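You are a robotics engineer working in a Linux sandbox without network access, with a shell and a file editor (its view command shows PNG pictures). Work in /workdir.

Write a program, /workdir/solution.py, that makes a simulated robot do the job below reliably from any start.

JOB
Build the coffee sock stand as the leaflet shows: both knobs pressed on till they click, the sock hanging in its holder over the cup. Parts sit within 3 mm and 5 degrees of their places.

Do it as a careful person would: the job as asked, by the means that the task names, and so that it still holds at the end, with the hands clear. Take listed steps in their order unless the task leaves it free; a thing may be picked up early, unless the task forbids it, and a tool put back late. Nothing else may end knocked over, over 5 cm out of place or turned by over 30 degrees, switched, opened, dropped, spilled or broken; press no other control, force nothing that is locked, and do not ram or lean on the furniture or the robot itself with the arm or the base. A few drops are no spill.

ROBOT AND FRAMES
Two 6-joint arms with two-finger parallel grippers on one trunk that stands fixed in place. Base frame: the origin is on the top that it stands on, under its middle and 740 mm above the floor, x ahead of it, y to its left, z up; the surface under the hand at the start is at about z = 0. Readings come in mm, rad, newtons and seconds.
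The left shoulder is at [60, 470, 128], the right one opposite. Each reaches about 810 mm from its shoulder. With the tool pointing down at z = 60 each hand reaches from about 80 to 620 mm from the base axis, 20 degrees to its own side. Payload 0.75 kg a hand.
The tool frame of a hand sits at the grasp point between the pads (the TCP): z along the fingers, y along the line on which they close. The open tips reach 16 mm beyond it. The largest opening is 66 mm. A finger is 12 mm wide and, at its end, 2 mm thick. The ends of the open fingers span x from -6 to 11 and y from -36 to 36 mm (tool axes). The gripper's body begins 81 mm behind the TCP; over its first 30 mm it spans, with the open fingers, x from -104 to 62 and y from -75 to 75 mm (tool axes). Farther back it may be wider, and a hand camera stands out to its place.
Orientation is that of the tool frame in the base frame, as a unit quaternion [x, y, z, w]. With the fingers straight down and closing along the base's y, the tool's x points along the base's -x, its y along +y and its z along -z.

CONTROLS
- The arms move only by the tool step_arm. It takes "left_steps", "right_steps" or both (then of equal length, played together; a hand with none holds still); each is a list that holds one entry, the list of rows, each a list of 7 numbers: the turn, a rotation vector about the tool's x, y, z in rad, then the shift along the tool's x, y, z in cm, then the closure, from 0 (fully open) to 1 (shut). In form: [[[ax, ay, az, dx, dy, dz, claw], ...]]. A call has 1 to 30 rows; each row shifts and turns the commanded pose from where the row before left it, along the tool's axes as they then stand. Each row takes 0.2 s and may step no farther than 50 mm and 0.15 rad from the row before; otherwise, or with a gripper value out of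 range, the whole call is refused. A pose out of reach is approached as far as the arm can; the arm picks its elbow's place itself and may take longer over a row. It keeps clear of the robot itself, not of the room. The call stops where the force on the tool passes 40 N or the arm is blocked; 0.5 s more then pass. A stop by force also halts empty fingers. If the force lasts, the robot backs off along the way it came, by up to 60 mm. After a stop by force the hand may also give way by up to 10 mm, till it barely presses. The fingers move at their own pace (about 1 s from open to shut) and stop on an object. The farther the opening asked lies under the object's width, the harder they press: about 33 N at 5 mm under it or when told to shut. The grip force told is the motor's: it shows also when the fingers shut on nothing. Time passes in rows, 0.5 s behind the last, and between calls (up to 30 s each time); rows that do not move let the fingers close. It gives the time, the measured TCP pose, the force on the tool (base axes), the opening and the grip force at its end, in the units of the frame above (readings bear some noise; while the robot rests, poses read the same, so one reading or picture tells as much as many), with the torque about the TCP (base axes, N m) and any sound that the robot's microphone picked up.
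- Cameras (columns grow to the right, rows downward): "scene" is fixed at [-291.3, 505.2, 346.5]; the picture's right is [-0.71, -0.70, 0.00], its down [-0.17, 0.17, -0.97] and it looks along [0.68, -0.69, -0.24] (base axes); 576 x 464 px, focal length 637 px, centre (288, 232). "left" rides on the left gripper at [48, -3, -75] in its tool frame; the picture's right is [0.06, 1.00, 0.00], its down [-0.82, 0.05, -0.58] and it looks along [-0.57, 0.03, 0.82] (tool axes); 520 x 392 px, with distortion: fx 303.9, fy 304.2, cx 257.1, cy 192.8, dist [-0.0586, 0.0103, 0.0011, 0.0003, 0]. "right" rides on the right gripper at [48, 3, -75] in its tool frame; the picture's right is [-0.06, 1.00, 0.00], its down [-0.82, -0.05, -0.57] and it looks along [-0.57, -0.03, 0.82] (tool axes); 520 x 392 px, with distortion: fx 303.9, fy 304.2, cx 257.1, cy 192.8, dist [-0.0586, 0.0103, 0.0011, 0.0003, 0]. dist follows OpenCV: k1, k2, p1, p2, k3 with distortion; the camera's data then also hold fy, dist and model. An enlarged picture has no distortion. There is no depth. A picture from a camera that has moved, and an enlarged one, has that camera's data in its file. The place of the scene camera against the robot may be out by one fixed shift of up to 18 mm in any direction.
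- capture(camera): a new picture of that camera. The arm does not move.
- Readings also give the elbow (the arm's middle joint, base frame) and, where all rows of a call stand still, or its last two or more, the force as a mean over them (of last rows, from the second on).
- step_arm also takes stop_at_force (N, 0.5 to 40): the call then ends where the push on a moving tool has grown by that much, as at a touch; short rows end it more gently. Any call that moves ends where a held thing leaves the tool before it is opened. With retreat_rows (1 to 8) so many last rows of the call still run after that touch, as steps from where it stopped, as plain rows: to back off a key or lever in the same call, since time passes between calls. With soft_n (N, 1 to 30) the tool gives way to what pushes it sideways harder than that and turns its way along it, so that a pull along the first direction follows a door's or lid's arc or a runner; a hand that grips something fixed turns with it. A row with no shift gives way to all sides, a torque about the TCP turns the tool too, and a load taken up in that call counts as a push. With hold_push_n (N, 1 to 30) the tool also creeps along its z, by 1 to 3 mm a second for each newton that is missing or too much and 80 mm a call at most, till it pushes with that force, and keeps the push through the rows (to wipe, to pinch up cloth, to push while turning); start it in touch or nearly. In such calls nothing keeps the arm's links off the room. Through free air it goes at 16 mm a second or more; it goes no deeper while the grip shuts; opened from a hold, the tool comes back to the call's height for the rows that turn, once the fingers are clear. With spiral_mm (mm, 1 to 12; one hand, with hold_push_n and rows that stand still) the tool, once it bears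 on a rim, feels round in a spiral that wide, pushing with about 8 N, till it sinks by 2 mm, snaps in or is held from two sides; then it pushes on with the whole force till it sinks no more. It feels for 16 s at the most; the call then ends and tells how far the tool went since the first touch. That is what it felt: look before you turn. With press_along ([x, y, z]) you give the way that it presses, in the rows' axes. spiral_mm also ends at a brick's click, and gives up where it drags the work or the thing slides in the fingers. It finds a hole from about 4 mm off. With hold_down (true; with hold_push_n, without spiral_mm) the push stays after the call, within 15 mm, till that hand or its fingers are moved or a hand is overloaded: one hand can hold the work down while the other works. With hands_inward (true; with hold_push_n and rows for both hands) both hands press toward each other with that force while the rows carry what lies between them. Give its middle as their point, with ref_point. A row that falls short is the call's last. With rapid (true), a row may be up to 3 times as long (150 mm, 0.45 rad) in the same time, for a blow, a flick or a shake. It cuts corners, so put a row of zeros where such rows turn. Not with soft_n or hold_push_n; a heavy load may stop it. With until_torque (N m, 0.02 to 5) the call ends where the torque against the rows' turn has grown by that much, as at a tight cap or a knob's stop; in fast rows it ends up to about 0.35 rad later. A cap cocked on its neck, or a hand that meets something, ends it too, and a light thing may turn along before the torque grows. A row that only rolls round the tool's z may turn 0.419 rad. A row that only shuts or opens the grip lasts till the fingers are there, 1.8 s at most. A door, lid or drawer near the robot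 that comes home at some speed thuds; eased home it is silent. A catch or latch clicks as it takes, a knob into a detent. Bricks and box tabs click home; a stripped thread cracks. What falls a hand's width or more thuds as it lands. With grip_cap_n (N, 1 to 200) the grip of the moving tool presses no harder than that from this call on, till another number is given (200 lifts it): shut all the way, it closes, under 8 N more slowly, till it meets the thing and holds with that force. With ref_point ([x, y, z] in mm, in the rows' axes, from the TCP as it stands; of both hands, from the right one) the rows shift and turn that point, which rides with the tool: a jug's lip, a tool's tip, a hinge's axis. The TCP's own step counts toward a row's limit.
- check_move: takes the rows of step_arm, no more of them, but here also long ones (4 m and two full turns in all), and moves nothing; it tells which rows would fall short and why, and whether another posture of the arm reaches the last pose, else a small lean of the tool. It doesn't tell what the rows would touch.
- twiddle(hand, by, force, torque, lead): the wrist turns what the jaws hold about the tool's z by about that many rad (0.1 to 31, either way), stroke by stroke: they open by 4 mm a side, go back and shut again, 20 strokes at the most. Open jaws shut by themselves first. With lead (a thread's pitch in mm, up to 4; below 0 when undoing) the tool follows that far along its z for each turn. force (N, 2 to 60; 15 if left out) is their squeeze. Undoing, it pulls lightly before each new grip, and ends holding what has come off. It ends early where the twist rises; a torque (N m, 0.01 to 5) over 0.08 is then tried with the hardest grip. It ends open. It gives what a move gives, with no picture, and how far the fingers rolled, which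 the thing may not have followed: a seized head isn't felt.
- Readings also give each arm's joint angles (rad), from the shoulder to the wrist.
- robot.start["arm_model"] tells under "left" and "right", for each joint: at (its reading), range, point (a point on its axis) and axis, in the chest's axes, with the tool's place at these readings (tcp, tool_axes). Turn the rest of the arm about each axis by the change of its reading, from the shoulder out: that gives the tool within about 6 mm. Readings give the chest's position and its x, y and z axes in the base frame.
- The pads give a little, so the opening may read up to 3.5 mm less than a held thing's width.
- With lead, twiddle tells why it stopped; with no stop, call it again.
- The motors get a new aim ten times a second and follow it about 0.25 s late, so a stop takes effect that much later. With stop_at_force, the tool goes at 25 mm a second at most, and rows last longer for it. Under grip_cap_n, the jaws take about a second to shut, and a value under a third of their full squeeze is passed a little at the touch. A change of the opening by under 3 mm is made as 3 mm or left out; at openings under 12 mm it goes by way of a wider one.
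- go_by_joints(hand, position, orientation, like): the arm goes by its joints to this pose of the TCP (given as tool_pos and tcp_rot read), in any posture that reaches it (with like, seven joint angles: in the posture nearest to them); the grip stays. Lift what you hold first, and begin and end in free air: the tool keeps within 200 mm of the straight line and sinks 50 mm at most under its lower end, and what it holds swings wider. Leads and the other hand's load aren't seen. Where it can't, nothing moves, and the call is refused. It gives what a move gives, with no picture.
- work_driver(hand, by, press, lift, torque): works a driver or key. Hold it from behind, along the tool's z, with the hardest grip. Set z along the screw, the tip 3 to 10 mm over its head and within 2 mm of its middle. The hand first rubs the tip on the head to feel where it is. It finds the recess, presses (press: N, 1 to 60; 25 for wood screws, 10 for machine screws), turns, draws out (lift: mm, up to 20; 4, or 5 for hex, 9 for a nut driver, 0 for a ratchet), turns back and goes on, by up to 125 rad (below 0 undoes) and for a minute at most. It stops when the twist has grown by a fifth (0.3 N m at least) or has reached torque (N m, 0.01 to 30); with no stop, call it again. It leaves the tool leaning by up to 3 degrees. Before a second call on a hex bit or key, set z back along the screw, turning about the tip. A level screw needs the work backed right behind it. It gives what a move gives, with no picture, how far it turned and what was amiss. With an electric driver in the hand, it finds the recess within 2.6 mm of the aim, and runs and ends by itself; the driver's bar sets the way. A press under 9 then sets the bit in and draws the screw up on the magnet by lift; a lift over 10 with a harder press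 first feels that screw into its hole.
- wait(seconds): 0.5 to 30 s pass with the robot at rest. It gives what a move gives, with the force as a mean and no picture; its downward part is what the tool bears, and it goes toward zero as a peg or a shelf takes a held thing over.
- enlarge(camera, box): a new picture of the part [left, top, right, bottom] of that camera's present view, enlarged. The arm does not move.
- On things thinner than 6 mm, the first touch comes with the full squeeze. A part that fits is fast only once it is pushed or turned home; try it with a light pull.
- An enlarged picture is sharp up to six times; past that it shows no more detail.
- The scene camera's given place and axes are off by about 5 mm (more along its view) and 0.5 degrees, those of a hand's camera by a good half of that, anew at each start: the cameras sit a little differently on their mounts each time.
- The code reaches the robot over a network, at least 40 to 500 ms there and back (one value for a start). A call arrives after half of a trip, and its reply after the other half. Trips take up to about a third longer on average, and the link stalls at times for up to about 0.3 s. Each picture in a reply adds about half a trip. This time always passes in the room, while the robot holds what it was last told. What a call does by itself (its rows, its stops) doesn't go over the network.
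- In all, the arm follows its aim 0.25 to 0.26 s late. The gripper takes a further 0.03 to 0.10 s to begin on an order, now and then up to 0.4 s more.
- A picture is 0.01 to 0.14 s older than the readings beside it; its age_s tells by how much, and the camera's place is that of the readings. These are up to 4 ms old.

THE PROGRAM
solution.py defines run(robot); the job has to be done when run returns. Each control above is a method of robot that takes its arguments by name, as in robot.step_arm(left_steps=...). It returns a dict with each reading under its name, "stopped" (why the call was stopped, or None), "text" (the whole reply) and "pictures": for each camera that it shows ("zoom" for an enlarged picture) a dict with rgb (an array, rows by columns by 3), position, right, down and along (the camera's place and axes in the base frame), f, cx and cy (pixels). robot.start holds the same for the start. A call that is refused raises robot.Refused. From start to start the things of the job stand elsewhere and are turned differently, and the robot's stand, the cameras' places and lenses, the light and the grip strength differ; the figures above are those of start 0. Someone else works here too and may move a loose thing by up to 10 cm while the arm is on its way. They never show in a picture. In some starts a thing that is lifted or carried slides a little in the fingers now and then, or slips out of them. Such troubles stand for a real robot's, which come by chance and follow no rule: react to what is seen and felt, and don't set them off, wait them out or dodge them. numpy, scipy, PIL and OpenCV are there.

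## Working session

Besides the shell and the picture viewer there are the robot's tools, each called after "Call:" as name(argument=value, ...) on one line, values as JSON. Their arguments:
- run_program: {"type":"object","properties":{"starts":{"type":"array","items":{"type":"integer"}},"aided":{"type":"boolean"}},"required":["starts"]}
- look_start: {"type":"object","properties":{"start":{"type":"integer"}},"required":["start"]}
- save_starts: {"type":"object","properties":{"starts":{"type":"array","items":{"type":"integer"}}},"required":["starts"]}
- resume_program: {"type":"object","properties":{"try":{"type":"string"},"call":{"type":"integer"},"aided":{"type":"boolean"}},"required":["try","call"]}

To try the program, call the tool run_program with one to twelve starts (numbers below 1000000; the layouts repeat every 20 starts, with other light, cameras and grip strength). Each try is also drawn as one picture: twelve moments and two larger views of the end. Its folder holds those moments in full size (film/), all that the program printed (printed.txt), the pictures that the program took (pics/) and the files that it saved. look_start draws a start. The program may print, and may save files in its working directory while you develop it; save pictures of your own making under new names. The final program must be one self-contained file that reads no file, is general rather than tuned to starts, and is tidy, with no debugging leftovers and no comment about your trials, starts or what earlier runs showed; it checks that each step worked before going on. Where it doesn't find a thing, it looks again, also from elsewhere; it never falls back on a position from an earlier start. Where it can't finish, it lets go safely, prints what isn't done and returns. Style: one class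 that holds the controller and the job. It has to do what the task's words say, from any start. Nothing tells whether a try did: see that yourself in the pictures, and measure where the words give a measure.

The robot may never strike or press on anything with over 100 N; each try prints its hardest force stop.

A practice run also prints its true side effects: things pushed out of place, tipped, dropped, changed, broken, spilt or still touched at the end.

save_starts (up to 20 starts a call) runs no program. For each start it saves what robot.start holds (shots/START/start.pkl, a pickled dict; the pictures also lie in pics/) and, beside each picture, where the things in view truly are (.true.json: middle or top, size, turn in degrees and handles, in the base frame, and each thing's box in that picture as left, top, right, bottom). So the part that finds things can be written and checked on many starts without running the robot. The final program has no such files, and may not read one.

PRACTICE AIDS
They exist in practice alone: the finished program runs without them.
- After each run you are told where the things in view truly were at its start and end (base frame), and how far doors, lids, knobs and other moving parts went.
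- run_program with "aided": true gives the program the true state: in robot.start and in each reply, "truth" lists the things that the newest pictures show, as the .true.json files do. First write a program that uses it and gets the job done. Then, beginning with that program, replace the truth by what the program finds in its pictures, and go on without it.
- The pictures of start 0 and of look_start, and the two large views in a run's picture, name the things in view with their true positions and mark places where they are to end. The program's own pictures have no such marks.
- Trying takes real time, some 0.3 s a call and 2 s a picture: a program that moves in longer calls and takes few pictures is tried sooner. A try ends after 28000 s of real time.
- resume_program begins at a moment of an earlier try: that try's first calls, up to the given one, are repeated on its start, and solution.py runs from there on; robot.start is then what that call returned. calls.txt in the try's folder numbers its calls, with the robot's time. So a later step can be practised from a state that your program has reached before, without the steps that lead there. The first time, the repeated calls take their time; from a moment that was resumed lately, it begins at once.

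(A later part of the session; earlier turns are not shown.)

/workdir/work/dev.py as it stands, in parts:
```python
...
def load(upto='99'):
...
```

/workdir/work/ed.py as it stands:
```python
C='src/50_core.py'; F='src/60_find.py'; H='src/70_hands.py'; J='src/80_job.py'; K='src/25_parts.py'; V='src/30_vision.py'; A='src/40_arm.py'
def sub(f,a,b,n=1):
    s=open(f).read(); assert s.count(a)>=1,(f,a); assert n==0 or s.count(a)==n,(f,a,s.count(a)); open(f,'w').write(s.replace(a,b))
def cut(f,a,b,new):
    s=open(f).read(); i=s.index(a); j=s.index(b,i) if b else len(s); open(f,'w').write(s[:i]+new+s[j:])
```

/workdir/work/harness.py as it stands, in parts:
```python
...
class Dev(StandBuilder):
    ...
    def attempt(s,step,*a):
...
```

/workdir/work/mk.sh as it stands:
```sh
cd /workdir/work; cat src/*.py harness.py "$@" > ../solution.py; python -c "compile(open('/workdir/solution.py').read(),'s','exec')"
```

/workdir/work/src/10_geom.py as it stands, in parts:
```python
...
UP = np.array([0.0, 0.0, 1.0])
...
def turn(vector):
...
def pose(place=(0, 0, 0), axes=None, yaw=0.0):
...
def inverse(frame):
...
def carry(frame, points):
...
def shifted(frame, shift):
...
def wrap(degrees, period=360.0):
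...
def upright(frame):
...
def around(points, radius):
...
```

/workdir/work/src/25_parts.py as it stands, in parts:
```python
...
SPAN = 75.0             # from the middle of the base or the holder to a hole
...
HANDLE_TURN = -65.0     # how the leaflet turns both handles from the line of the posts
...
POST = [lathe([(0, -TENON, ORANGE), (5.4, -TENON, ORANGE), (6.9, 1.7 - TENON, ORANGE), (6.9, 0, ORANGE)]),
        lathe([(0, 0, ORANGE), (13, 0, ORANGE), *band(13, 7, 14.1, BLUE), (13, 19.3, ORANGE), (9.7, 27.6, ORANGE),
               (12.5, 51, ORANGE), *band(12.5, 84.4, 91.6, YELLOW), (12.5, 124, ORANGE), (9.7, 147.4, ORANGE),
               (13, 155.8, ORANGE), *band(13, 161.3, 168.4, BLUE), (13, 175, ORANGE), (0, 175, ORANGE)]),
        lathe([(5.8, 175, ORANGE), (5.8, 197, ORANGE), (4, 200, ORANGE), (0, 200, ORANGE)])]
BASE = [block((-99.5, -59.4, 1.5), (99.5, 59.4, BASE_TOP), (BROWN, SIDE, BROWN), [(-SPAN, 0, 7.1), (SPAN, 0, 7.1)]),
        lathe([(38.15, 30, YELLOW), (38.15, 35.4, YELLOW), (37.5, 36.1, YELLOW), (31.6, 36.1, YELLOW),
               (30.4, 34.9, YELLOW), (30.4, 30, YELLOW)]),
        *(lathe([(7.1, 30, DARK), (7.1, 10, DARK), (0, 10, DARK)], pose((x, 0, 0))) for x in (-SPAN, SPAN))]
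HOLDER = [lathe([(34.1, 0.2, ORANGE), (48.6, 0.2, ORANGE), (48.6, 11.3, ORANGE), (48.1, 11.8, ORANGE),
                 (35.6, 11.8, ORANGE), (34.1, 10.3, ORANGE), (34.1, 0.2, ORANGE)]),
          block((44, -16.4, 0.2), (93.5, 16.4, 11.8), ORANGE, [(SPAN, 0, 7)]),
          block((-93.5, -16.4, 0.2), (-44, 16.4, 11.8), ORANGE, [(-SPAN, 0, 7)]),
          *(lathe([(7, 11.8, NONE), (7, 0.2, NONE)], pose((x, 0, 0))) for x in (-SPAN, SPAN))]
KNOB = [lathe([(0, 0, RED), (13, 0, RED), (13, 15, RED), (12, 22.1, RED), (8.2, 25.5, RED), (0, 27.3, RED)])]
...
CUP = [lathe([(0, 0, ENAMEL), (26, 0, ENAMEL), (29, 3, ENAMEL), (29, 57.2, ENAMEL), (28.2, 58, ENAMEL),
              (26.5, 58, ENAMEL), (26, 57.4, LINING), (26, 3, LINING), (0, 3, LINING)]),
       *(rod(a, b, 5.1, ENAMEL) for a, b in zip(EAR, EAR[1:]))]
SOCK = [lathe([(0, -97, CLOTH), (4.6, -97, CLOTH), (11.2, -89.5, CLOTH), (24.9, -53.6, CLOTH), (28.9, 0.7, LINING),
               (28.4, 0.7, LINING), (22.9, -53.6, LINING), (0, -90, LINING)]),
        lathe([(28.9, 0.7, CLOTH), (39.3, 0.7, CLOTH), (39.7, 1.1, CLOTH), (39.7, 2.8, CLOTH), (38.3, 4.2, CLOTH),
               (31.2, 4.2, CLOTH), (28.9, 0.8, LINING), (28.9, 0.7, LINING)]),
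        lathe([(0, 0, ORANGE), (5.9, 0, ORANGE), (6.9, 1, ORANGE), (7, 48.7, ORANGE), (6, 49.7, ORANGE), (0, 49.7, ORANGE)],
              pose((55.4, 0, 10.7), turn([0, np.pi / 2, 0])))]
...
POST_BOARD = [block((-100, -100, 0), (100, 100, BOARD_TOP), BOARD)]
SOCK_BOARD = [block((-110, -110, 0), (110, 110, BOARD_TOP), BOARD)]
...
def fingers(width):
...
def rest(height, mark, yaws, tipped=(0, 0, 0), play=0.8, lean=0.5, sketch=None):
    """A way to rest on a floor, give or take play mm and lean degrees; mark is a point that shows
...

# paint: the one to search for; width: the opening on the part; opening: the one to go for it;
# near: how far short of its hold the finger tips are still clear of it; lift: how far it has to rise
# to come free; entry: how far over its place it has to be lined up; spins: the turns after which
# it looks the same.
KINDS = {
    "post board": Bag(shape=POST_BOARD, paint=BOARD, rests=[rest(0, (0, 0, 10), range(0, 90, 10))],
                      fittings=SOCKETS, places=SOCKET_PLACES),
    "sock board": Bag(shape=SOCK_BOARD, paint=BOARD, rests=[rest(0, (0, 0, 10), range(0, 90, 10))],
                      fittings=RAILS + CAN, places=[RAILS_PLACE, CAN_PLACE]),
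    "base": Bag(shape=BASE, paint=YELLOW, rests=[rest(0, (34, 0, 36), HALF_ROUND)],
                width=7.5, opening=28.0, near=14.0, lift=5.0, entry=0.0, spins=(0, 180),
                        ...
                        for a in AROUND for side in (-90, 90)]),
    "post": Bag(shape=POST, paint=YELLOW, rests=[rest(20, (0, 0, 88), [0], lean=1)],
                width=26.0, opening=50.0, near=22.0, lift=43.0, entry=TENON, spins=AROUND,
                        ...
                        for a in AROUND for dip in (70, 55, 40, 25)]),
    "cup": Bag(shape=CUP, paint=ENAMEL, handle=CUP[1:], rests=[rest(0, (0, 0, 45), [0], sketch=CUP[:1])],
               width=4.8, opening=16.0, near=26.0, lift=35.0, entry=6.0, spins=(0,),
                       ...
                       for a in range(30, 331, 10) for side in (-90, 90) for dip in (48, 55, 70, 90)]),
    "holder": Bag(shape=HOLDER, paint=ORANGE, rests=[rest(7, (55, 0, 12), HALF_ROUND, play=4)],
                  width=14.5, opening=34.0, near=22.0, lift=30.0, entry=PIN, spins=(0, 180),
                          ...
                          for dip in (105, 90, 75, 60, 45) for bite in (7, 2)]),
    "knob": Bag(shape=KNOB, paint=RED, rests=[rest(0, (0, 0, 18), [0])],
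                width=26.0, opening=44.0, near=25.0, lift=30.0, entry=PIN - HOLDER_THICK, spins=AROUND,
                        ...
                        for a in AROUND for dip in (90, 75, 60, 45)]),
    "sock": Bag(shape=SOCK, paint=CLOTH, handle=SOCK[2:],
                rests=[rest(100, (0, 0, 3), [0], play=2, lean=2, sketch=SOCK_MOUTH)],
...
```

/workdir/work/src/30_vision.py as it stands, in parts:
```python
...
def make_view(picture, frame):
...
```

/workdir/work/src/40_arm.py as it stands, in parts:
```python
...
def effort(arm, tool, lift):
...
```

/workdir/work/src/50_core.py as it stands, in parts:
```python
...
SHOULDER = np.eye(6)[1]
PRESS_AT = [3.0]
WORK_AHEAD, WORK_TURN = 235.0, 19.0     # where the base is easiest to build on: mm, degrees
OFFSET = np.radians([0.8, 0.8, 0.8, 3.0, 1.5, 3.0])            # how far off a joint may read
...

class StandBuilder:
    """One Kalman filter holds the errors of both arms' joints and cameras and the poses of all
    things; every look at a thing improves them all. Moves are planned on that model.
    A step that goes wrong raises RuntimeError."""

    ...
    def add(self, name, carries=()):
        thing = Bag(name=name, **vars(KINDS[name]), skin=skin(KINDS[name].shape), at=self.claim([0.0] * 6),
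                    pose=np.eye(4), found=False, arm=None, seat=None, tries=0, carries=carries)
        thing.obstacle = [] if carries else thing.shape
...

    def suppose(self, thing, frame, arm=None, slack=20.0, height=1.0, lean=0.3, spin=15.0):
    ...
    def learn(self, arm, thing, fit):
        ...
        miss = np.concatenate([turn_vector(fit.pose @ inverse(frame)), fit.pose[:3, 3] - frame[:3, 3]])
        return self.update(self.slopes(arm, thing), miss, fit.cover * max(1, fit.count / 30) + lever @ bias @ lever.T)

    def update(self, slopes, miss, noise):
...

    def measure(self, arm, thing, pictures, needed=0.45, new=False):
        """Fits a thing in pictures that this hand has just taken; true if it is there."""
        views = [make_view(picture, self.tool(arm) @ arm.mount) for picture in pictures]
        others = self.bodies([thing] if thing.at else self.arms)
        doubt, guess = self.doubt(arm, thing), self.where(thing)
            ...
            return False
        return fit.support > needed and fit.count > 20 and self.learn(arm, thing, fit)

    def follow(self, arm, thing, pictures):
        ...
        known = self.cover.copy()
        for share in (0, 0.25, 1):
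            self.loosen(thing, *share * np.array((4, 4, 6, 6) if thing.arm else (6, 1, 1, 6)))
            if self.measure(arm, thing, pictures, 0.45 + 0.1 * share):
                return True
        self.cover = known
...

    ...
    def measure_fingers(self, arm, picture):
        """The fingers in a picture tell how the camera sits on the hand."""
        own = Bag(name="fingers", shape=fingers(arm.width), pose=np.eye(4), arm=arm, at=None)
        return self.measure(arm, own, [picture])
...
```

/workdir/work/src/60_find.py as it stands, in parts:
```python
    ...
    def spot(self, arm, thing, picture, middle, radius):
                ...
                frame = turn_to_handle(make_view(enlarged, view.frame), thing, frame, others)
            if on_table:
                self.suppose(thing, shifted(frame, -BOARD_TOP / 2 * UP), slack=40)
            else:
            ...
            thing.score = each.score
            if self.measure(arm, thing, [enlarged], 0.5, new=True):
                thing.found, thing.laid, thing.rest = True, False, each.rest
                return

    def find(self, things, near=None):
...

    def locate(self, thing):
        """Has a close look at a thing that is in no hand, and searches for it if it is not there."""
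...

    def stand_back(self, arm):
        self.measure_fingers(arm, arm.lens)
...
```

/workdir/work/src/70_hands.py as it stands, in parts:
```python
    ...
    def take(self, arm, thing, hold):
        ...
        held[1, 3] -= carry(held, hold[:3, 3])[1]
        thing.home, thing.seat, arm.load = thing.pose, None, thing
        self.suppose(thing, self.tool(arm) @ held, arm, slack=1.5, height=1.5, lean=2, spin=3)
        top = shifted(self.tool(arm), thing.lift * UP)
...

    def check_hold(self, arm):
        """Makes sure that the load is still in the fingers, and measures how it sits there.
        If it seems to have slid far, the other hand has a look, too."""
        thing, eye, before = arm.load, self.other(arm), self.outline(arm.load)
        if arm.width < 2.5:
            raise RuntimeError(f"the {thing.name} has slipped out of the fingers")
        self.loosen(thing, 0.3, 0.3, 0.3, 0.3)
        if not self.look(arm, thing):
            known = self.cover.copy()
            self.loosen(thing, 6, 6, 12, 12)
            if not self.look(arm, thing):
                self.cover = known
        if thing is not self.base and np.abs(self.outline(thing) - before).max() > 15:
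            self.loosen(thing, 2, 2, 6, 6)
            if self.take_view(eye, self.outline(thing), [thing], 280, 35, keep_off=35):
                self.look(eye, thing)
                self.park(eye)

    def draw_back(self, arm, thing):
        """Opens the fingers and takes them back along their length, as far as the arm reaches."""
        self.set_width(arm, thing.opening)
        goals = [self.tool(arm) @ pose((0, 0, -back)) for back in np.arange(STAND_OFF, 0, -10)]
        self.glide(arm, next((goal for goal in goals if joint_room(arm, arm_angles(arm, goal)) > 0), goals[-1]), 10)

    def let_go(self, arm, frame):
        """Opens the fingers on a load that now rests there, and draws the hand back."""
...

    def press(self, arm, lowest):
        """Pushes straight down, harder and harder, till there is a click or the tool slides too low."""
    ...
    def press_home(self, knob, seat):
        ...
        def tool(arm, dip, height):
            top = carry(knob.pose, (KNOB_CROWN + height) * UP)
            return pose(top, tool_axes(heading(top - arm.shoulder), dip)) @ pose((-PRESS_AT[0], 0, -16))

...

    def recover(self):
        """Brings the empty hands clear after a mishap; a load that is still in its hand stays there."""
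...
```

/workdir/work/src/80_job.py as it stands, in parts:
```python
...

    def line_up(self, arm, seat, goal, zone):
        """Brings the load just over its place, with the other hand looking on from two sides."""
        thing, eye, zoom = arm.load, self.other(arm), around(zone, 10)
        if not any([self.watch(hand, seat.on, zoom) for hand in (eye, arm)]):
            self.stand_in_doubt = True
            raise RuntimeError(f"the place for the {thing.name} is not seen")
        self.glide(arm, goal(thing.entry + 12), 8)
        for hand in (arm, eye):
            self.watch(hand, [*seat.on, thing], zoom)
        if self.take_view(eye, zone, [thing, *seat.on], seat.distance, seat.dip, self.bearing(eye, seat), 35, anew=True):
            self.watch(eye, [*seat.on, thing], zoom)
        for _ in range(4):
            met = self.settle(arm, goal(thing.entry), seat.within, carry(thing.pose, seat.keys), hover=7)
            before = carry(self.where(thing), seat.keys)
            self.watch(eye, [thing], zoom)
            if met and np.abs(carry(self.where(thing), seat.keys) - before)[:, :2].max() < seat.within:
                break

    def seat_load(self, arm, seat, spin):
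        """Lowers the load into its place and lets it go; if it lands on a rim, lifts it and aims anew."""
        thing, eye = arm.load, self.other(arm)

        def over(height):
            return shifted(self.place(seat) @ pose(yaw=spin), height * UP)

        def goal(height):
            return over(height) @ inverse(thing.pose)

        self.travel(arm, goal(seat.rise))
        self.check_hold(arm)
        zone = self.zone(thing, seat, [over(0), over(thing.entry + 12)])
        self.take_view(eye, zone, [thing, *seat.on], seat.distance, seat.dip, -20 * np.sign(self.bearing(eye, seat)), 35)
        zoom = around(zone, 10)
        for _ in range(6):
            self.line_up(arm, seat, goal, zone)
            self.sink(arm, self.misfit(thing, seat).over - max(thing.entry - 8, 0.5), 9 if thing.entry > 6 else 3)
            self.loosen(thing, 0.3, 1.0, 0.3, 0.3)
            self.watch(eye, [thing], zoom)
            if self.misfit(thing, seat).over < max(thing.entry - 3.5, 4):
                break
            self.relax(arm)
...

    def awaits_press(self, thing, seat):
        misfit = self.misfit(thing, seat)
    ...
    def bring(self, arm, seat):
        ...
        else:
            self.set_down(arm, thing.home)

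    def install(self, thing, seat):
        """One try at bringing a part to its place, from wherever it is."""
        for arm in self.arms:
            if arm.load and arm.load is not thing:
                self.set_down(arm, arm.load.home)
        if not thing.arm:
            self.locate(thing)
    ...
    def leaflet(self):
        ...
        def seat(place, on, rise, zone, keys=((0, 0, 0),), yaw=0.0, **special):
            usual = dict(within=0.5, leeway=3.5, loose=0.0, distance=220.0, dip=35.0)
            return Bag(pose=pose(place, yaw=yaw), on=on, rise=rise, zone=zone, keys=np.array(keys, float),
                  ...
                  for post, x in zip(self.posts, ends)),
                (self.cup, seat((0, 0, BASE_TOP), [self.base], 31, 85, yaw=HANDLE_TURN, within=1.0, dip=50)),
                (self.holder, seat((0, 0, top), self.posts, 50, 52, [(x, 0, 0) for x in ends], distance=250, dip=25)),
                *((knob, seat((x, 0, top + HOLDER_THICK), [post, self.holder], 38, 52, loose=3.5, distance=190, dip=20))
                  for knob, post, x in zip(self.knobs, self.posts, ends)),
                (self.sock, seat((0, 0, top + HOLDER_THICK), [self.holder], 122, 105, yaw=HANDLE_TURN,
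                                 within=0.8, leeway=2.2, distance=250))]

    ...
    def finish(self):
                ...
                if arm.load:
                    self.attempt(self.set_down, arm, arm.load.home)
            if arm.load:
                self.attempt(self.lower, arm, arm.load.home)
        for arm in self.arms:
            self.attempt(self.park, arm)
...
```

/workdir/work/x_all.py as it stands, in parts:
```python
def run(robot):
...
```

```bash
cd /workdir/work; cat > e1.py <<'E'
from ed import *
sub(C,'PRESS_AT = [3.0]\n','')
sub(H,'pose((-PRESS_AT[0], 0, -16))','pose((-3, 0, -16))')
# least supports
sub(K,'''# paint: the one to search for; width: the opening on the part; opening: the one to go for it;
# near: how far short of its hold the finger tips are still clear of it; lift: how far it has to rise
# to come free; entry: how far over its place it has to be lined up; spins: the turns after which
# it looks the same.
''','''# paint: the one to search for; proof: the share of its edges that a picture has to bear out;
# width: the opening on the part; opening: the one to go for it; near: how far short of its hold
# the finger tips are still clear of it; lift: how far it has to rise to come free; entry: how far
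# over its place it has to be lined up; spins: the turns after which it looks the same.
''')
for a,p in (('shape=POST_BOARD, paint=BOARD,',.45),('shape=SOCK_BOARD, paint=BOARD,',.45),('shape=BASE, paint=YELLOW,',.45),('shape=POST, paint=YELLOW,',.5),('shape=CUP, paint=ENAMEL,',.5),('shape=HOLDER, paint=ORANGE,',.54),('shape=KNOB, paint=RED,',.58),('shape=SOCK, paint=CLOTH,',.47)):
    sub(K,a,a+' proof=%s,'%p)
sub(C,'''    def measure(self, arm, thing, pictures, needed=0.45, new=False):
        """Fits a thing in pictures that this hand has just taken; true if it is there."""
        views = [make_view(picture, self.tool(arm) @ arm.mount) for picture in pictures]
''','''    def measure(self, arm, thing, pictures, wariness=0.0, new=False):
        """Fits a thing in pictures that this hand has just taken; true if it is there."""
        views = [make_view(picture, self.tool(arm) @ arm.mount) for picture in pictures]
''')
sub(C,'return fit.support > needed and','return fit.support > thing.proof + wariness and')
sub(C,'''        for share in (0, 0.25, 1):
            self.loosen(thing, *share * np.array((4, 4, 6, 6) if thing.arm else (6, 1, 1, 6)))
            if self.measure(arm, thing, pictures, 0.45 + 0.1 * share):
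''','''        for moved, wariness in zip(SLIDES if thing.arm else SHIFTS, (0, 0.08, 0.11, 0.2)):
            self.loosen(thing, *moved)
            if self.measure(arm, thing, pictures, wariness):
''')
sub(C,'''

class StandBuilder:''','''
# What is allowed for, step by step, when a held or a resting thing is not where it was:
# mm across and up, degrees of lean and spin.
SLIDES = [(0, 0, 0, 0), (1, 1, 1.5, 1.5), (4, 4, 6, 6)]
SHIFTS = [(0, 0, 0, 0), (1.5, 0.3, 0.3, 1.5), (6, 1, 1, 6), (0, 6, 6, 0)]


class StandBuilder:''')
sub(C,'shape=fingers(arm.width), pose=np.eye(4), arm=arm, at=None)','shape=fingers(arm.width), proof=0.45, pose=np.eye(4), arm=arm, at=None)')
sub(C,'''        return self.update(self.slopes(arm, thing), miss, fit.cover * max(1, fit.count / 30) + lever @ bias @ lever.T)
''','''        noise = fit.cover * max(1, fit.count / 30) + lever @ bias @ lever.T
        return self.update(self.slopes(arm, thing), miss, noise * max(1, 0.7 / fit.support) ** 4)
''')
sub(C,'found=False, arm=None, seat=None, tries=0,','found=False, arm=None, home=None, seat=None, tries=0,')
# finding
sub(F,'''            if on_table:
                self.suppose(thing, shifted''','''            known = thing.pose, self.cover.copy()
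            if on_table:
                self.suppose(thing, shifted''')
sub(F,'''[enlarged], 0.5, new=True):
                thing.found, thing.laid, thing.rest = True, False, each.rest
                return
''','''[enlarged], 0.03, new=True):
                thing.found, thing.laid, thing.rest = True, False, each.rest
                return
            thing.pose, self.cover = known
''')
cut(F,'    def locate(self, thing):','    def stand_back(','''    def examine(self, thing):
        """Has a close look at where a thing should be, if need be from two sides; true if it is there."""
        views = [(arm, aside) for arm in self.free_arms(thing.pose[:3, 3]) for aside in (0, 45, -45)]
        looks, distance = 0, 280 if thing is self.base else 230
        for arm, aside in views:
            self.park(self.other(arm))
            if self.take_view(arm, self.outline(thing), [thing], distance, 55, aside):
                looks += 1
                if self.look(arm, thing):
                    return True
                if looks == 2:
                    break
        return False

    def locate(self, thing):
        """Makes sure of where a thing is that is in no hand, and searches for it if it has gone."""
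        for _ in range(3):
            thing.found = True
            thing.found = self.examine(thing)
            if thing.found:
                return self.lay(thing)
            self.find([thing], thing.pose[:3, 3])
            self.lay(thing)
        raise RuntimeError(f"the {thing.name} is not seen well")

''')
# hands
sub(H,'''        thing.home, thing.seat, arm.load = thing.pose, None, thing
''','''        if thing.home is None or np.linalg.norm((thing.pose - self.base.pose)[:2, 3]) > SPAN + 10:
            thing.home = thing.pose
        thing.seat, arm.load = None, thing
''')
cut(H,'    def check_hold(self, arm):','    def draw_back(','''    def check_hold(self, arm):
        """Makes sure that the load is still in the fingers, and measures how it sits there; true if
        that is seen. Where it is not, or seems to have slid far, the other hand has a look, too."""
        thing, eye, before = arm.load, self.other(arm), self.outline(arm.load)
        if arm.width < 2.5:
            raise RuntimeError(f"the {thing.name} has slipped out of the fingers")
        self.loosen(thing, 0.3, 0.3, 0.3, 0.3)
        seen = self.look(arm, thing) or self.look_wide(arm, thing)
        if thing is not self.base and (not seen or np.abs(self.outline(thing) - before).max() > 15):
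            self.loosen(thing, 2, 2, 6, 6)
            if self.take_view(eye, self.outline(thing), [thing], 280, 35, keep_off=35):
                seen = self.look(eye, thing) or self.look_wide(eye, thing) or seen
                self.park(eye)
        return seen

    def look_wide(self, arm, thing):
        """Looks at a load, allowing for its having slid or swung far."""
        known = self.cover.copy()
        self.loosen(thing, 6, 6, 12, 12)
        if self.look(arm, thing):
            return True
        self.cover = known
        return False

''')
sub(H,'''    def press(self, arm, lowest):''','''    def put_back(self, arm):
        """Sets the load down where it came from, as nearly as it stood as the arm allows."""
        thing = arm.load
        floor = carry(thing.home, thing.skin)[:, 2].min()
        for lean in np.radians([0, 12, -12, 25, -25, 45, -45, 90, -90]):
            for spin in sorted(thing.spins, key=lambda spin: abs(wrap(spin))):
                tool = thing.home @ pose(yaw=spin) @ inverse(thing.pose) @ pose(axes=turn([0, lean, 0]))
                tool = shifted(tool, (floor - carry(tool @ thing.pose, thing.skin)[:, 2].min()) * UP)
                if effort(arm, tool, thing.lift) < 10 and self.risk(arm, thing, tool, thing.lift) < np.inf:
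                    return self.set_down(arm, tool @ thing.pose)
        self.set_down(arm, thing.home)

    def press(self, arm, lowest):''')
cut(H,'    def recover(self):',None,'''    def check_load(self, arm):
        """After a slip: lets go of a load that has fallen, or that hangs over a place for it,
        and measures one that the fingers have caught in mid-air."""
        thing, frame = arm.load, upright(self.where(arm.load))
        places = [thing.home, *(self.place(seat) for each, seat in self.steps[1:] if each is thing)]
        heights = [place[2, 3] for place in places if np.linalg.norm((place - frame)[:2, 3]) < 10]
        if arm.width < 2.5:
            heights.append(np.nan_to_num(self.level(thing, frame)) + thing.rest.pose[2, 3])
        if heights:
            self.let_go(arm, shifted(frame, (heights[0] - frame[2, 3]) * UP))
            self.loosen(thing, 5, 2, 1, 10)
        else:
            self.loosen(thing, 3, 15, 6, 6)
            self.check_hold(arm)

    def recover(self):
        """Brings the empty hands clear after a mishap; a load that is still in its hand stays there."""
        for arm in self.arms:
            self.relax(arm)
            if arm.load and not self.gripped(arm, arm.load):
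                self.check_load(arm)
        for arm in self.arms:
            if not arm.load:
                self.park(arm)

''')
# job
cut(J,'    def line_up(self, arm, seat, goal, zone):','    def awaits_press(','''    def line_up(self, arm, seat, goal, zone):
        """Brings the load just over its place, with the other hand looking on from two sides.
        Gives the hand whose camera is to watch it go in."""
        thing, eye, zoom = arm.load, self.other(arm), around(zone, 10)
        view, bearing = (eye, zone, [thing, *seat.on], seat.distance, seat.dip), self.bearing(eye, seat)
        self.take_view(*view, -20 * np.sign(bearing), keep_off=35)
        if not any([self.watch(hand, seat.on, zoom) for hand in (eye, arm)]):
            self.stand_in_doubt = True
            raise RuntimeError(f"the place for the {thing.name} is not seen")
        self.glide(arm, goal(thing.entry + HOVER), 8)
        for hand in (arm, eye):
            self.watch(hand, [*seat.on, thing], zoom)
        if self.take_view(*view, bearing, keep_off=35, anew=True):
            self.watch(eye, [*seat.on, thing], zoom)
        self.feed(arm, goal(thing.entry), carry(thing.pose, seat.keys), -6, 6)
        return eye if self.watch(eye, [thing], zoom) else arm

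    def insert(self, arm, seat, goal, zone):
        """Lowers the load into its place, first just past the rim; true if it is seen to have gone in."""
        thing, witness = arm.load, self.line_up(arm, seat, goal, zone)

        def seen_below(height):
            self.loosen(thing, 0.3, 1.0, 0.3, 0.3)
            seen, misfit = self.watch(witness, [thing], around(zone, 10)), self.misfit(thing, seat)
            return seen and misfit.over < height and misfit.beside < 5

        self.feed(arm, goal(thing.entry), carry(thing.pose, seat.keys), min(thing.entry - 0.5, 8), seat.push)
        if not seen_below(max(thing.entry - 3.5, 4)):
            return False
        if self.misfit(thing, seat).over < seat.loose + 4:
            return True
        self.glide(arm, goal(seat.loose + 1), 4)
        self.sink(arm, self.misfit(thing, seat).over - seat.loose + 1.5, 5)
        return seen_below(seat.loose + 6)

    def seat_load(self, arm, seat, spin):
        """Puts the load into its place and lets it go; if it lands on a rim, lifts it and aims anew."""
        thing, eye = arm.load, self.other(arm)

        def over(height):
            return shifted(self.place(seat) @ pose(yaw=spin), height * UP)

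        def goal(height):
            return over(height) @ inverse(thing.pose)

        self.travel(arm, goal(seat.rise))
        for _ in range(6):
            if not self.check_hold(arm):
                return self.put_back(arm)
            zone = self.zone(thing, seat, [over(0), over(thing.entry + HOVER)])
            if self.insert(arm, seat, goal, zone):
                break
            self.relax(arm)
            self.glide(arm, shifted(self.tool(arm), (thing.entry + 25 - self.misfit(thing, seat).over) * UP), 8)
        else:
            raise RuntimeError(f"the {thing.name} does not go into its place")
        self.let_go(arm, over(seat.loose))
        self.loosen(thing, 0.5, 2, 1, 1)
        self.watch(eye, seat.on, around(zone, 10))
        if self.watch(eye, [thing], around(zone, 10)) and not seat.loose and self.sits(thing, seat):
            thing.seat = seat

''')
sub(C,'WORK_AHEAD, WORK_TURN =','HOVER = 15.0                            # how far over the rim of its place a part is first lined up, mm\nWORK_AHEAD, WORK_TURN =')
sub(J,'''        else:
            self.set_down(arm, thing.home)
''','''        else:
            self.put_back(arm)
''')
sub(J,'''            if arm.load and arm.load is not thing:
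                self.set_down(arm, arm.load.home)
''','''            if arm.load and arm.load is not thing:
                self.put_back(arm)
''')
sub(J,'usual = dict(within=0.5, leeway=3.5,','usual = dict(push=8.0, leeway=3.5,')
sub(J,'yaw=HANDLE_TURN, within=1.0, dip=50','yaw=HANDLE_TURN, push=4.5, dip=50')
sub(J,'distance=250, dip=25)','distance=250, dip=38)')
sub(J,'loose=3.5, distance=190, dip=20','loose=2.0, distance=190, dip=24')
sub(J,'within=0.8, leeway=2.2','push=4.0, leeway=2.2')
sub(J,'''                    self.attempt(self.set_down, arm, arm.load.home)
            if arm.load:
                self.attempt(self.lower, arm, arm.load.home)
''','''                    self.attempt(self.put_back, arm)
            for step in (self.lower, self.let_go):
                if arm.load:
                    self.attempt(step, arm, arm.load.home)
''')
E
python e1.py && sh mk.sh x_all.py && (OMP_NUM_THREADS=1 timeout 550 python fake.py 6 2>&1 | tail -5 & OMP_NUM_THREADS=1 timeout 550 python fake.py 10 drop:cup:12:0 slide:knob:100:30 2>&1 | tail -8; wait)
```

```text
The stand is built.
calls 481 time 427 base [235. -58.   0.] 19
  post [-75.9   0.   31.1] -150 0.0;  post [75.1 -0.1 30.9] -165 0.0;  knob [-76.2  -1.5 217. ] -67 0.0;  knob [ 75.4  -1.6 217. ] 149 0.0;  cup [ 0.1  1.  30.2] -65 0.0;  holder [ -0.4  -0.  207. ] 0 0.0;  sock [ -0.1   0.5 218.7] -64 0.0;EVENT drop:cup:12:0 211
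Mishap: the left arm was stopped: the held thing left the tool
EVENT slide:knob:100:30 349
The stand is built.
calls 540 time 494 base [232. -22.   0.] 19
  post [-75.1   0.   31. ] -165 0.0;  post [75.1 -0.  31. ] -165 0.0;  knob [-75.3  -1.6 217. ] 103 0.0;  knob [ 75.2  -1.6 217. ] 0 0.0;  cup [ 0.   1.  30.3] -65 0.0;  holder [  0.  -0. 207.] 0 0.0;  sock [  0.5   0.1 218.7] -64 0.0;
```

```bash
cd /workdir/work; ls; wc -l src/*.py harness.py x_all.py; cat mk.sh; cat x_all.py; ls ../runs | tail -20
```

```text
calib.py
dev.py
e1.py
ed.py
ev.py
fake.py
fits.pkl
g.png
g2.png
grid.py
harness.py
kin.pkl
lg.sh
list.py
m_left0.png
m_left1.png
m_right0.png
m_right1.png
m_scene0.png
m_scene1.png
meas.py
meas2.py
mg.py
mini.py
mk.sh
mont.py
rect0.png
rect1.png
rect2.png
rect3.png
res.sh
shapes_par.py
sim.py
sm.sh
src
src_020
src_024
src_026
src_027
t1.py
t10.py
t11.py
t12.py
t13.py
t14.py
t15.py
t16.py
t17.py
t18.py
t19.py
t2.py
t20.py
t21.py
t22.py
t3.py
t4.py
t5.py
t6.py
t7.py
t8.py
t9.py
tr.py
v.sh
x_all.py
x_base.py
x_cal.py
x_chk.py
x_e1.py
x_exp.py
x_fric.py
x_grip.py
x_post.py
x_res.py
x_sur.py
x_sur0.py
x_tmp.py
x_tmp2.py
    92 src/10_geom.py
   174 src/20_shapes.py
   131 src/25_parts.py
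   274 src/30_vision.py
   150 src/40_arm.py
   406 src/50_core.py
   133 src/60_find.py
   224 src/70_hands.py
   272 src/80_job.py
   101 harness.py
     5 x_all.py
  1962 total
cd /workdir/work; cat src/*.py harness.py "$@" > ../solution.py; python -c "compile(open('/workdir/solution.py').read(),'s','exec')"
def run(robot):
    s=Dev(robot)
    try: s.build()
    except Exception: P(traceback.format_exc()); print(traceback.format_exc()[-150:])
    s.finish()
026_start108
026_start109
026_start110
026_start111
026_start112
027_start113
027_start114
027_start115
027_start116
027_start117
027_start118
027_start119
027_start125
027_start126
027_start129
027_start130
027_start131
028_start116
029_start116
030_start130
```

```bash
cd /workdir/work; cat src/80_job.py
```

```text
    # ----- the job -----

    def place(self, seat):
        """Where a part is to rest: its place on the base, shifted as the parts that guide it are."""
        base = upright(self.base.pose) @ pose(yaw=0 if abs(wrap(yaw_of(self.base.pose) - WORK_TURN)) < 90 else 180)
        goal, guides = base @ seat.pose, [each for each in seat.on if each.name == seat.on[0].name and each.seat]
        for guide in guides:
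            level = UP * (seat.pose[2, 3] - guide.seat.pose[2, 3])
            goal = shifted(goal, (carry(guide.pose, level) - carry(base @ guide.seat.pose, level)) / len(guides))
        return goal

    def misfit(self, thing, seat):
        """How far a thing is beside and over its place (mm), and how far it leans and is turned (degrees)."""
        off = inverse(self.place(seat)) @ self.where(thing)
        spin = 0.0 if thing.spins == AROUND else abs(wrap(yaw_of(off), 360 / len(thing.spins)))
        return Bag(beside=np.hypot(off[0, 3], off[1, 3]), over=np.max((carry(off, seat.keys) - seat.keys)[:, 2]),
                   lean=tilt_of(off), spin=spin)

    def sits(self, thing, seat, leniency=1.0):
        misfit = self.misfit(thing, seat)
        return max(misfit.beside / seat.leeway, misfit.over / 2.8, misfit.lean / 4, misfit.spin / 3) < leniency

    def zone(self, thing, seat, frames):
        """The points that matter of a part in these poses and of what it is to rest on."""
        points = np.vstack([carry(frame, thing.skin) for frame in frames] + [self.outline(each) for each in seat.on])
        return points[np.linalg.norm(points[:, None] - carry(self.place(seat), seat.keys), axis=2).min(1) < seat.zone]

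    def inspect(self, thing, seat, leniency=1.0):
        """Measures a part against what it rests on, with each free hand's camera; true if it sits well."""
        seen = False
        self.loosen(thing, 1, 1, 1, 2)
        for arm in self.free_arms(thing.pose[:3, 3]):
            self.park(self.other(arm))
            zone = self.zone(thing, seat, [thing.pose])
            if self.take_view(arm, zone, [thing, *seat.on], seat.distance, seat.dip + 10, self.bearing(arm, seat)):
                picture = self.picture(arm, around(zone, 10))
                seen |= [self.follow(arm, each, [picture]) for each in (*seat.on, thing)][-1]
        return seen and self.sits(thing, seat, leniency)

    def bearing(self, arm, seat):
        """From how far aside this hand is to look at a place: along the handle, if the part has one."""
        place = self.place(seat)
        return wrap(yaw_of(place) - heading(place[:3, 3] - arm.shoulder), 180) if seat.pose[0, 1] else 0.0

    def line_up(self, arm, seat, goal, zone):
        """Brings the load just over its place, with the other hand looking on from two sides.
        Gives the hand whose camera is to watch it go in."""
        thing, eye, zoom = arm.load, self.other(arm), around(zone, 10)
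        view, bearing = (eye, zone, [thing, *seat.on], seat.distance, seat.dip), self.bearing(eye, seat)
        self.take_view(*view, -20 * np.sign(bearing), keep_off=35)
        if not any([self.watch(hand, seat.on, zoom) for hand in (eye, arm)]):
            self.stand_in_doubt = True
            raise RuntimeError(f"the place for the {thing.name} is not seen")
        self.glide(arm, goal(thing.entry + HOVER), 8)
        for hand in (arm, eye):
            self.watch(hand, [*seat.on, thing], zoom)
        if self.take_view(*view, bearing, keep_off=35, anew=True):
            self.watch(eye, [*seat.on, thing], zoom)
        self.feed(arm, goal(thing.entry), carry(thing.pose, seat.keys), -6, 6)
        return eye if self.watch(eye, [thing], zoom) else arm

    def insert(self, arm, seat, goal, zone):
        """Lowers the load into its place, first just past the rim; true if it is seen to have gone in."""
        thing, witness = arm.load, self.line_up(arm, seat, goal, zone)

        def seen_below(height):
            self.loosen(thing, 0.3, 1.0, 0.3, 0.3)
            seen, misfit = self.watch(witness, [thing], around(zone, 10)), self.misfit(thing, seat)
            return seen and misfit.over < height and misfit.beside < 5

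        self.feed(arm, goal(thing.entry), carry(thing.pose, seat.keys), min(thing.entry - 0.5, 8), seat.push)
        if not seen_below(max(thing.entry - 3.5, 4)):
            return False
        if self.misfit(thing, seat).over < seat.loose + 4:
            return True
        self.glide(arm, goal(seat.loose + 1), 4)
        self.sink(arm, self.misfit(thing, seat).over - seat.loose + 1.5, 5)
        return seen_below(seat.loose + 6)

    def seat_load(self, arm, seat, spin):
        """Puts the load into its place and lets it go; if it lands on a rim, lifts it and aims anew."""
        thing, eye = arm.load, self.other(arm)

        def over(height):
            return shifted(self.place(seat) @ pose(yaw=spin), height * UP)

        def goal(height):
            return over(height) @ inverse(thing.pose)

        self.travel(arm, goal(seat.rise))
        for _ in range(6):
            if not self.check_hold(arm):
                return self.put_back(arm)
            zone = self.zone(thing, seat, [over(0), over(thing.entry + HOVER)])
            if self.insert(arm, seat, goal, zone):
                break
            self.relax(arm)
            self.glide(arm, shifted(self.tool(arm), (thing.entry + 25 - self.misfit(thing, seat).over) * UP), 8)
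        else:
            raise RuntimeError(f"the {thing.name} does not go into its place")
        self.let_go(arm, over(seat.loose))
        self.loosen(thing, 0.5, 2, 1, 1)
        self.watch(eye, seat.on, around(zone, 10))
        if self.watch(eye, [thing], around(zone, 10)) and not seat.loose and self.sits(thing, seat):
            thing.seat = seat

    def awaits_press(self, thing, seat):
        misfit = self.misfit(thing, seat)
        return seat.loose and misfit.beside < 4 and misfit.over < thing.entry - 2 and misfit.lean < 12

    def pick_up(self, thing, seat):
        """Takes a part with a grasp that brings it to its place, or else sets it down better turned."""
        goals = [self.place(seat) @ pose(yaw=spin) for spin in thing.spins]
        plan = self.plan(thing, thing.pose, goals, seat.rise)
        first = self.stop_over(thing, goals, seat.rise) if plan.cost > 7 else Bag(total=np.inf)
        if first.total + 2 < plan.cost:
            self.take(first.arm, thing, first.hold)
            self.set_down(first.arm, first.goal)
        elif plan.cost < np.inf:
            self.take(plan.arm, thing, plan.hold)
        else:
            raise RuntimeError(f"no way to take the {thing.name} to its place")

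    def bring(self, arm, seat):
        """Takes the load to its place, or puts it back if it no longer sits in the hand so that it gets there."""
        thing = arm.load
        tools = {spin: self.place(seat) @ pose(yaw=spin) @ inverse(thing.pose) for spin in thing.spins}
        cost, spin = min((min(effort(arm, tool, seat.rise), 99) + min(self.risk(arm, thing, tool, seat.rise), 15), spin)
                         for spin, tool in tools.items())
        if cost < 99:
            self.seat_load(arm, seat, spin)
        else:
            self.put_back(arm)

    def install(self, thing, seat):
        """One try at bringing a part to its place, from wherever it is."""
        for arm in self.arms:
            if arm.load and arm.load is not thing:
                self.put_back(arm)
        if not thing.arm:
            self.locate(thing)
            if self.misfit(thing, seat).beside < 8 and self.inspect(thing, seat) and not seat.loose:
                thing.seat = seat
            elif not self.awaits_press(thing, seat):
                self.heard = ""
                self.pick_up(thing, seat)
        if thing.arm:
            self.bring(thing.arm, seat)
        if self.awaits_press(thing, seat):
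            self.press_home(thing, seat)
        for arm in self.arms:
            self.park(arm)

    def board_gap(self, frame):
        """How far the base would be from the boards if it stood there."""
        points = carry(frame, self.base.skin) * [1, 1, 0] + UP * BOARD_TOP / 2
        return min(distances(board.shape, board.pose, points).min() for board in self.boards)

    def set_base(self, base, seat):
        """One try at sliding the base between the boards, to where both hands reach all round it."""
        if base.arm:
            self.lower(base.arm, pose(self.where(base)[:3, 3] * [1, 1, 0], yaw=yaw_of(self.where(base))))
        self.locate(base)
        start = pose(base.pose[:3, 3] * [1, 1, 0], yaw=yaw_of(base.pose))
        yaw = yaw_of(start) + wrap(WORK_TURN - yaw_of(start), 180)
        goal = max((pose((WORK_AHEAD, y, 0), yaw=yaw) for y in range(-160, 161, 5)), key=self.board_gap)
        if np.abs(carry(start, base.skin) - carry(goal, base.skin)).max() < 18:
            base.seat = seat
            return
        vias = [start[:3, 3], *(goal[:3, 3] + (x, y, 0) for x in (0, -40, 40, 80, 120) for y in range(-30, 31, 10))]
        routes = [[start, pose(via, start[:3, :3]), pose(via, goal[:3, :3]), goal] for via in vias]

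        def cost(route):
            frames = [frame for a, b in zip(route, route[1:]) for frame in line(a, b, 20.0)]
            return sum(0.5 + max(0.0, 12 - self.board_gap(frame)) ** 2 / 20 for frame in frames)

        route = min(routes, key=cost)
        plan = self.plan(base, base.pose, [goal], base.lift)
        if plan.cost == np.inf:
            raise RuntimeError("no way to move the base")
        self.take(plan.arm, base, plan.hold)
        for last, stop in zip(route, route[1:]):
            if not np.allclose(last, stop):
                self.glide(plan.arm, shifted(stop, base.lift * UP) @ plan.hold, 12)
                self.loosen(base, 2, 2, 2, 6)
                self.check_hold(plan.arm)
        self.lower(plan.arm, goal)

    def check_stand(self):
        """Finds the base anew, and sees whether the parts on it are still in their places."""
        parts = [thing for thing, _ in self.steps[1:] if thing.seat]
        before = self.place(self.steps[0][1])
        self.loosen(self.base, 3, 0.5, 0.3, 2)
        self.locate(self.base)
        move = self.place(self.steps[0][1]) @ inverse(before)
        for thing in parts:
            self.suppose(thing, move @ thing.pose, slack=3, height=1, lean=1, spin=3)
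        for thing in parts:
            covered = any(each is thing for other in parts for each in other.seat.on)
            if not covered and not thing.seat.loose and not self.inspect(thing, thing.seat, 1.5):
                thing.seat = None
        if not parts:
            self.base.seat = None
        self.stand_in_doubt = False

    def leaflet(self):
        """The leaflet's steps: each part with its place on the base and what it rests on."""
        def seat(place, on, rise, zone, keys=((0, 0, 0),), yaw=0.0, **special):
            usual = dict(push=8.0, leeway=3.5, loose=0.0, distance=220.0, dip=35.0)
            return Bag(pose=pose(place, yaw=yaw), on=on, rise=rise, zone=zone, keys=np.array(keys, float),
                       **{**usual, **special})

        top, ends = BASE_TOP + POST_SHOULDER, (SPAN, -SPAN)
        return [(self.base, seat((0, 0, 0), [], 0, 0)),
                *((post, seat((x, 0, BASE_TOP), [self.base], 43, 70, [(0, 0, -TENON)]))
                  for post, x in zip(self.posts, ends)),
                (self.cup, seat((0, 0, BASE_TOP), [self.base], 31, 85, yaw=HANDLE_TURN, push=4.5, dip=50)),
                (self.holder, seat((0, 0, top), self.posts, 50, 52, [(x, 0, 0) for x in ends], distance=250, dip=38)),
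                *((knob, seat((x, 0, top + HOLDER_THICK), [post, self.holder], 38, 52, loose=2.0, distance=190, dip=24))
                  for knob, post, x in zip(self.knobs, self.posts, ends)),
                (self.sock, seat((0, 0, top + HOLDER_THICK), [self.holder], 122, 105, yaw=HANDLE_TURN,
                                 push=4.0, leeway=2.2, distance=250))]

    def attempt(self, step, *details):
        """Runs a step; true if it went without a mishap. After one, the arms are brought to order."""
        try:
            step(*details)
            return True
        except (RuntimeError, self.robot.Refused) as trouble:
            print(f"Mishap: {trouble}")
            if step != self.recover:
                self.attempt(self.recover)
            return False

    def build(self):
        """Works through the leaflet, always at the first step that is not done, and checks the whole at the end."""
        for arm in self.arms:
            self.attempt(self.stand_back, arm)
        if not any(self.attempt(self.survey) for _ in range(3)):
            return
        self.steps = self.leaflet()
        while left := [(thing, seat) for thing, seat in self.steps if not thing.seat]:
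            thing, seat = left[0]
            thing.tries += 1
            if thing.tries > 10:
                return
            if self.stand_in_doubt:
                self.attempt(self.check_stand)
            else:
                self.attempt(self.set_base if thing is self.base else self.install, thing, seat)
            if all(thing.seat for thing, _ in self.steps):
                self.attempt(self.check_stand)

    def finish(self):
        """Puts down whatever is still held, brings the hands clear, and tells how the job stands."""
        for arm in self.arms:
            for _ in range(2):
                if arm.load:
                    self.attempt(self.put_back, arm)
            for step in (self.lower, self.let_go):
                if arm.load:
                    self.attempt(step, arm, arm.load.home)
        for arm in self.arms:
            self.attempt(self.park, arm)
        undone = [thing.name for thing in self.things if not thing.carries and not thing.seat]
        print("Not done: " + ", ".join(undone) + " not in place." if undone else "The stand is built.")


def run(robot):
    builder = StandBuilder(robot)
    builder.build()
    builder.finish()
```

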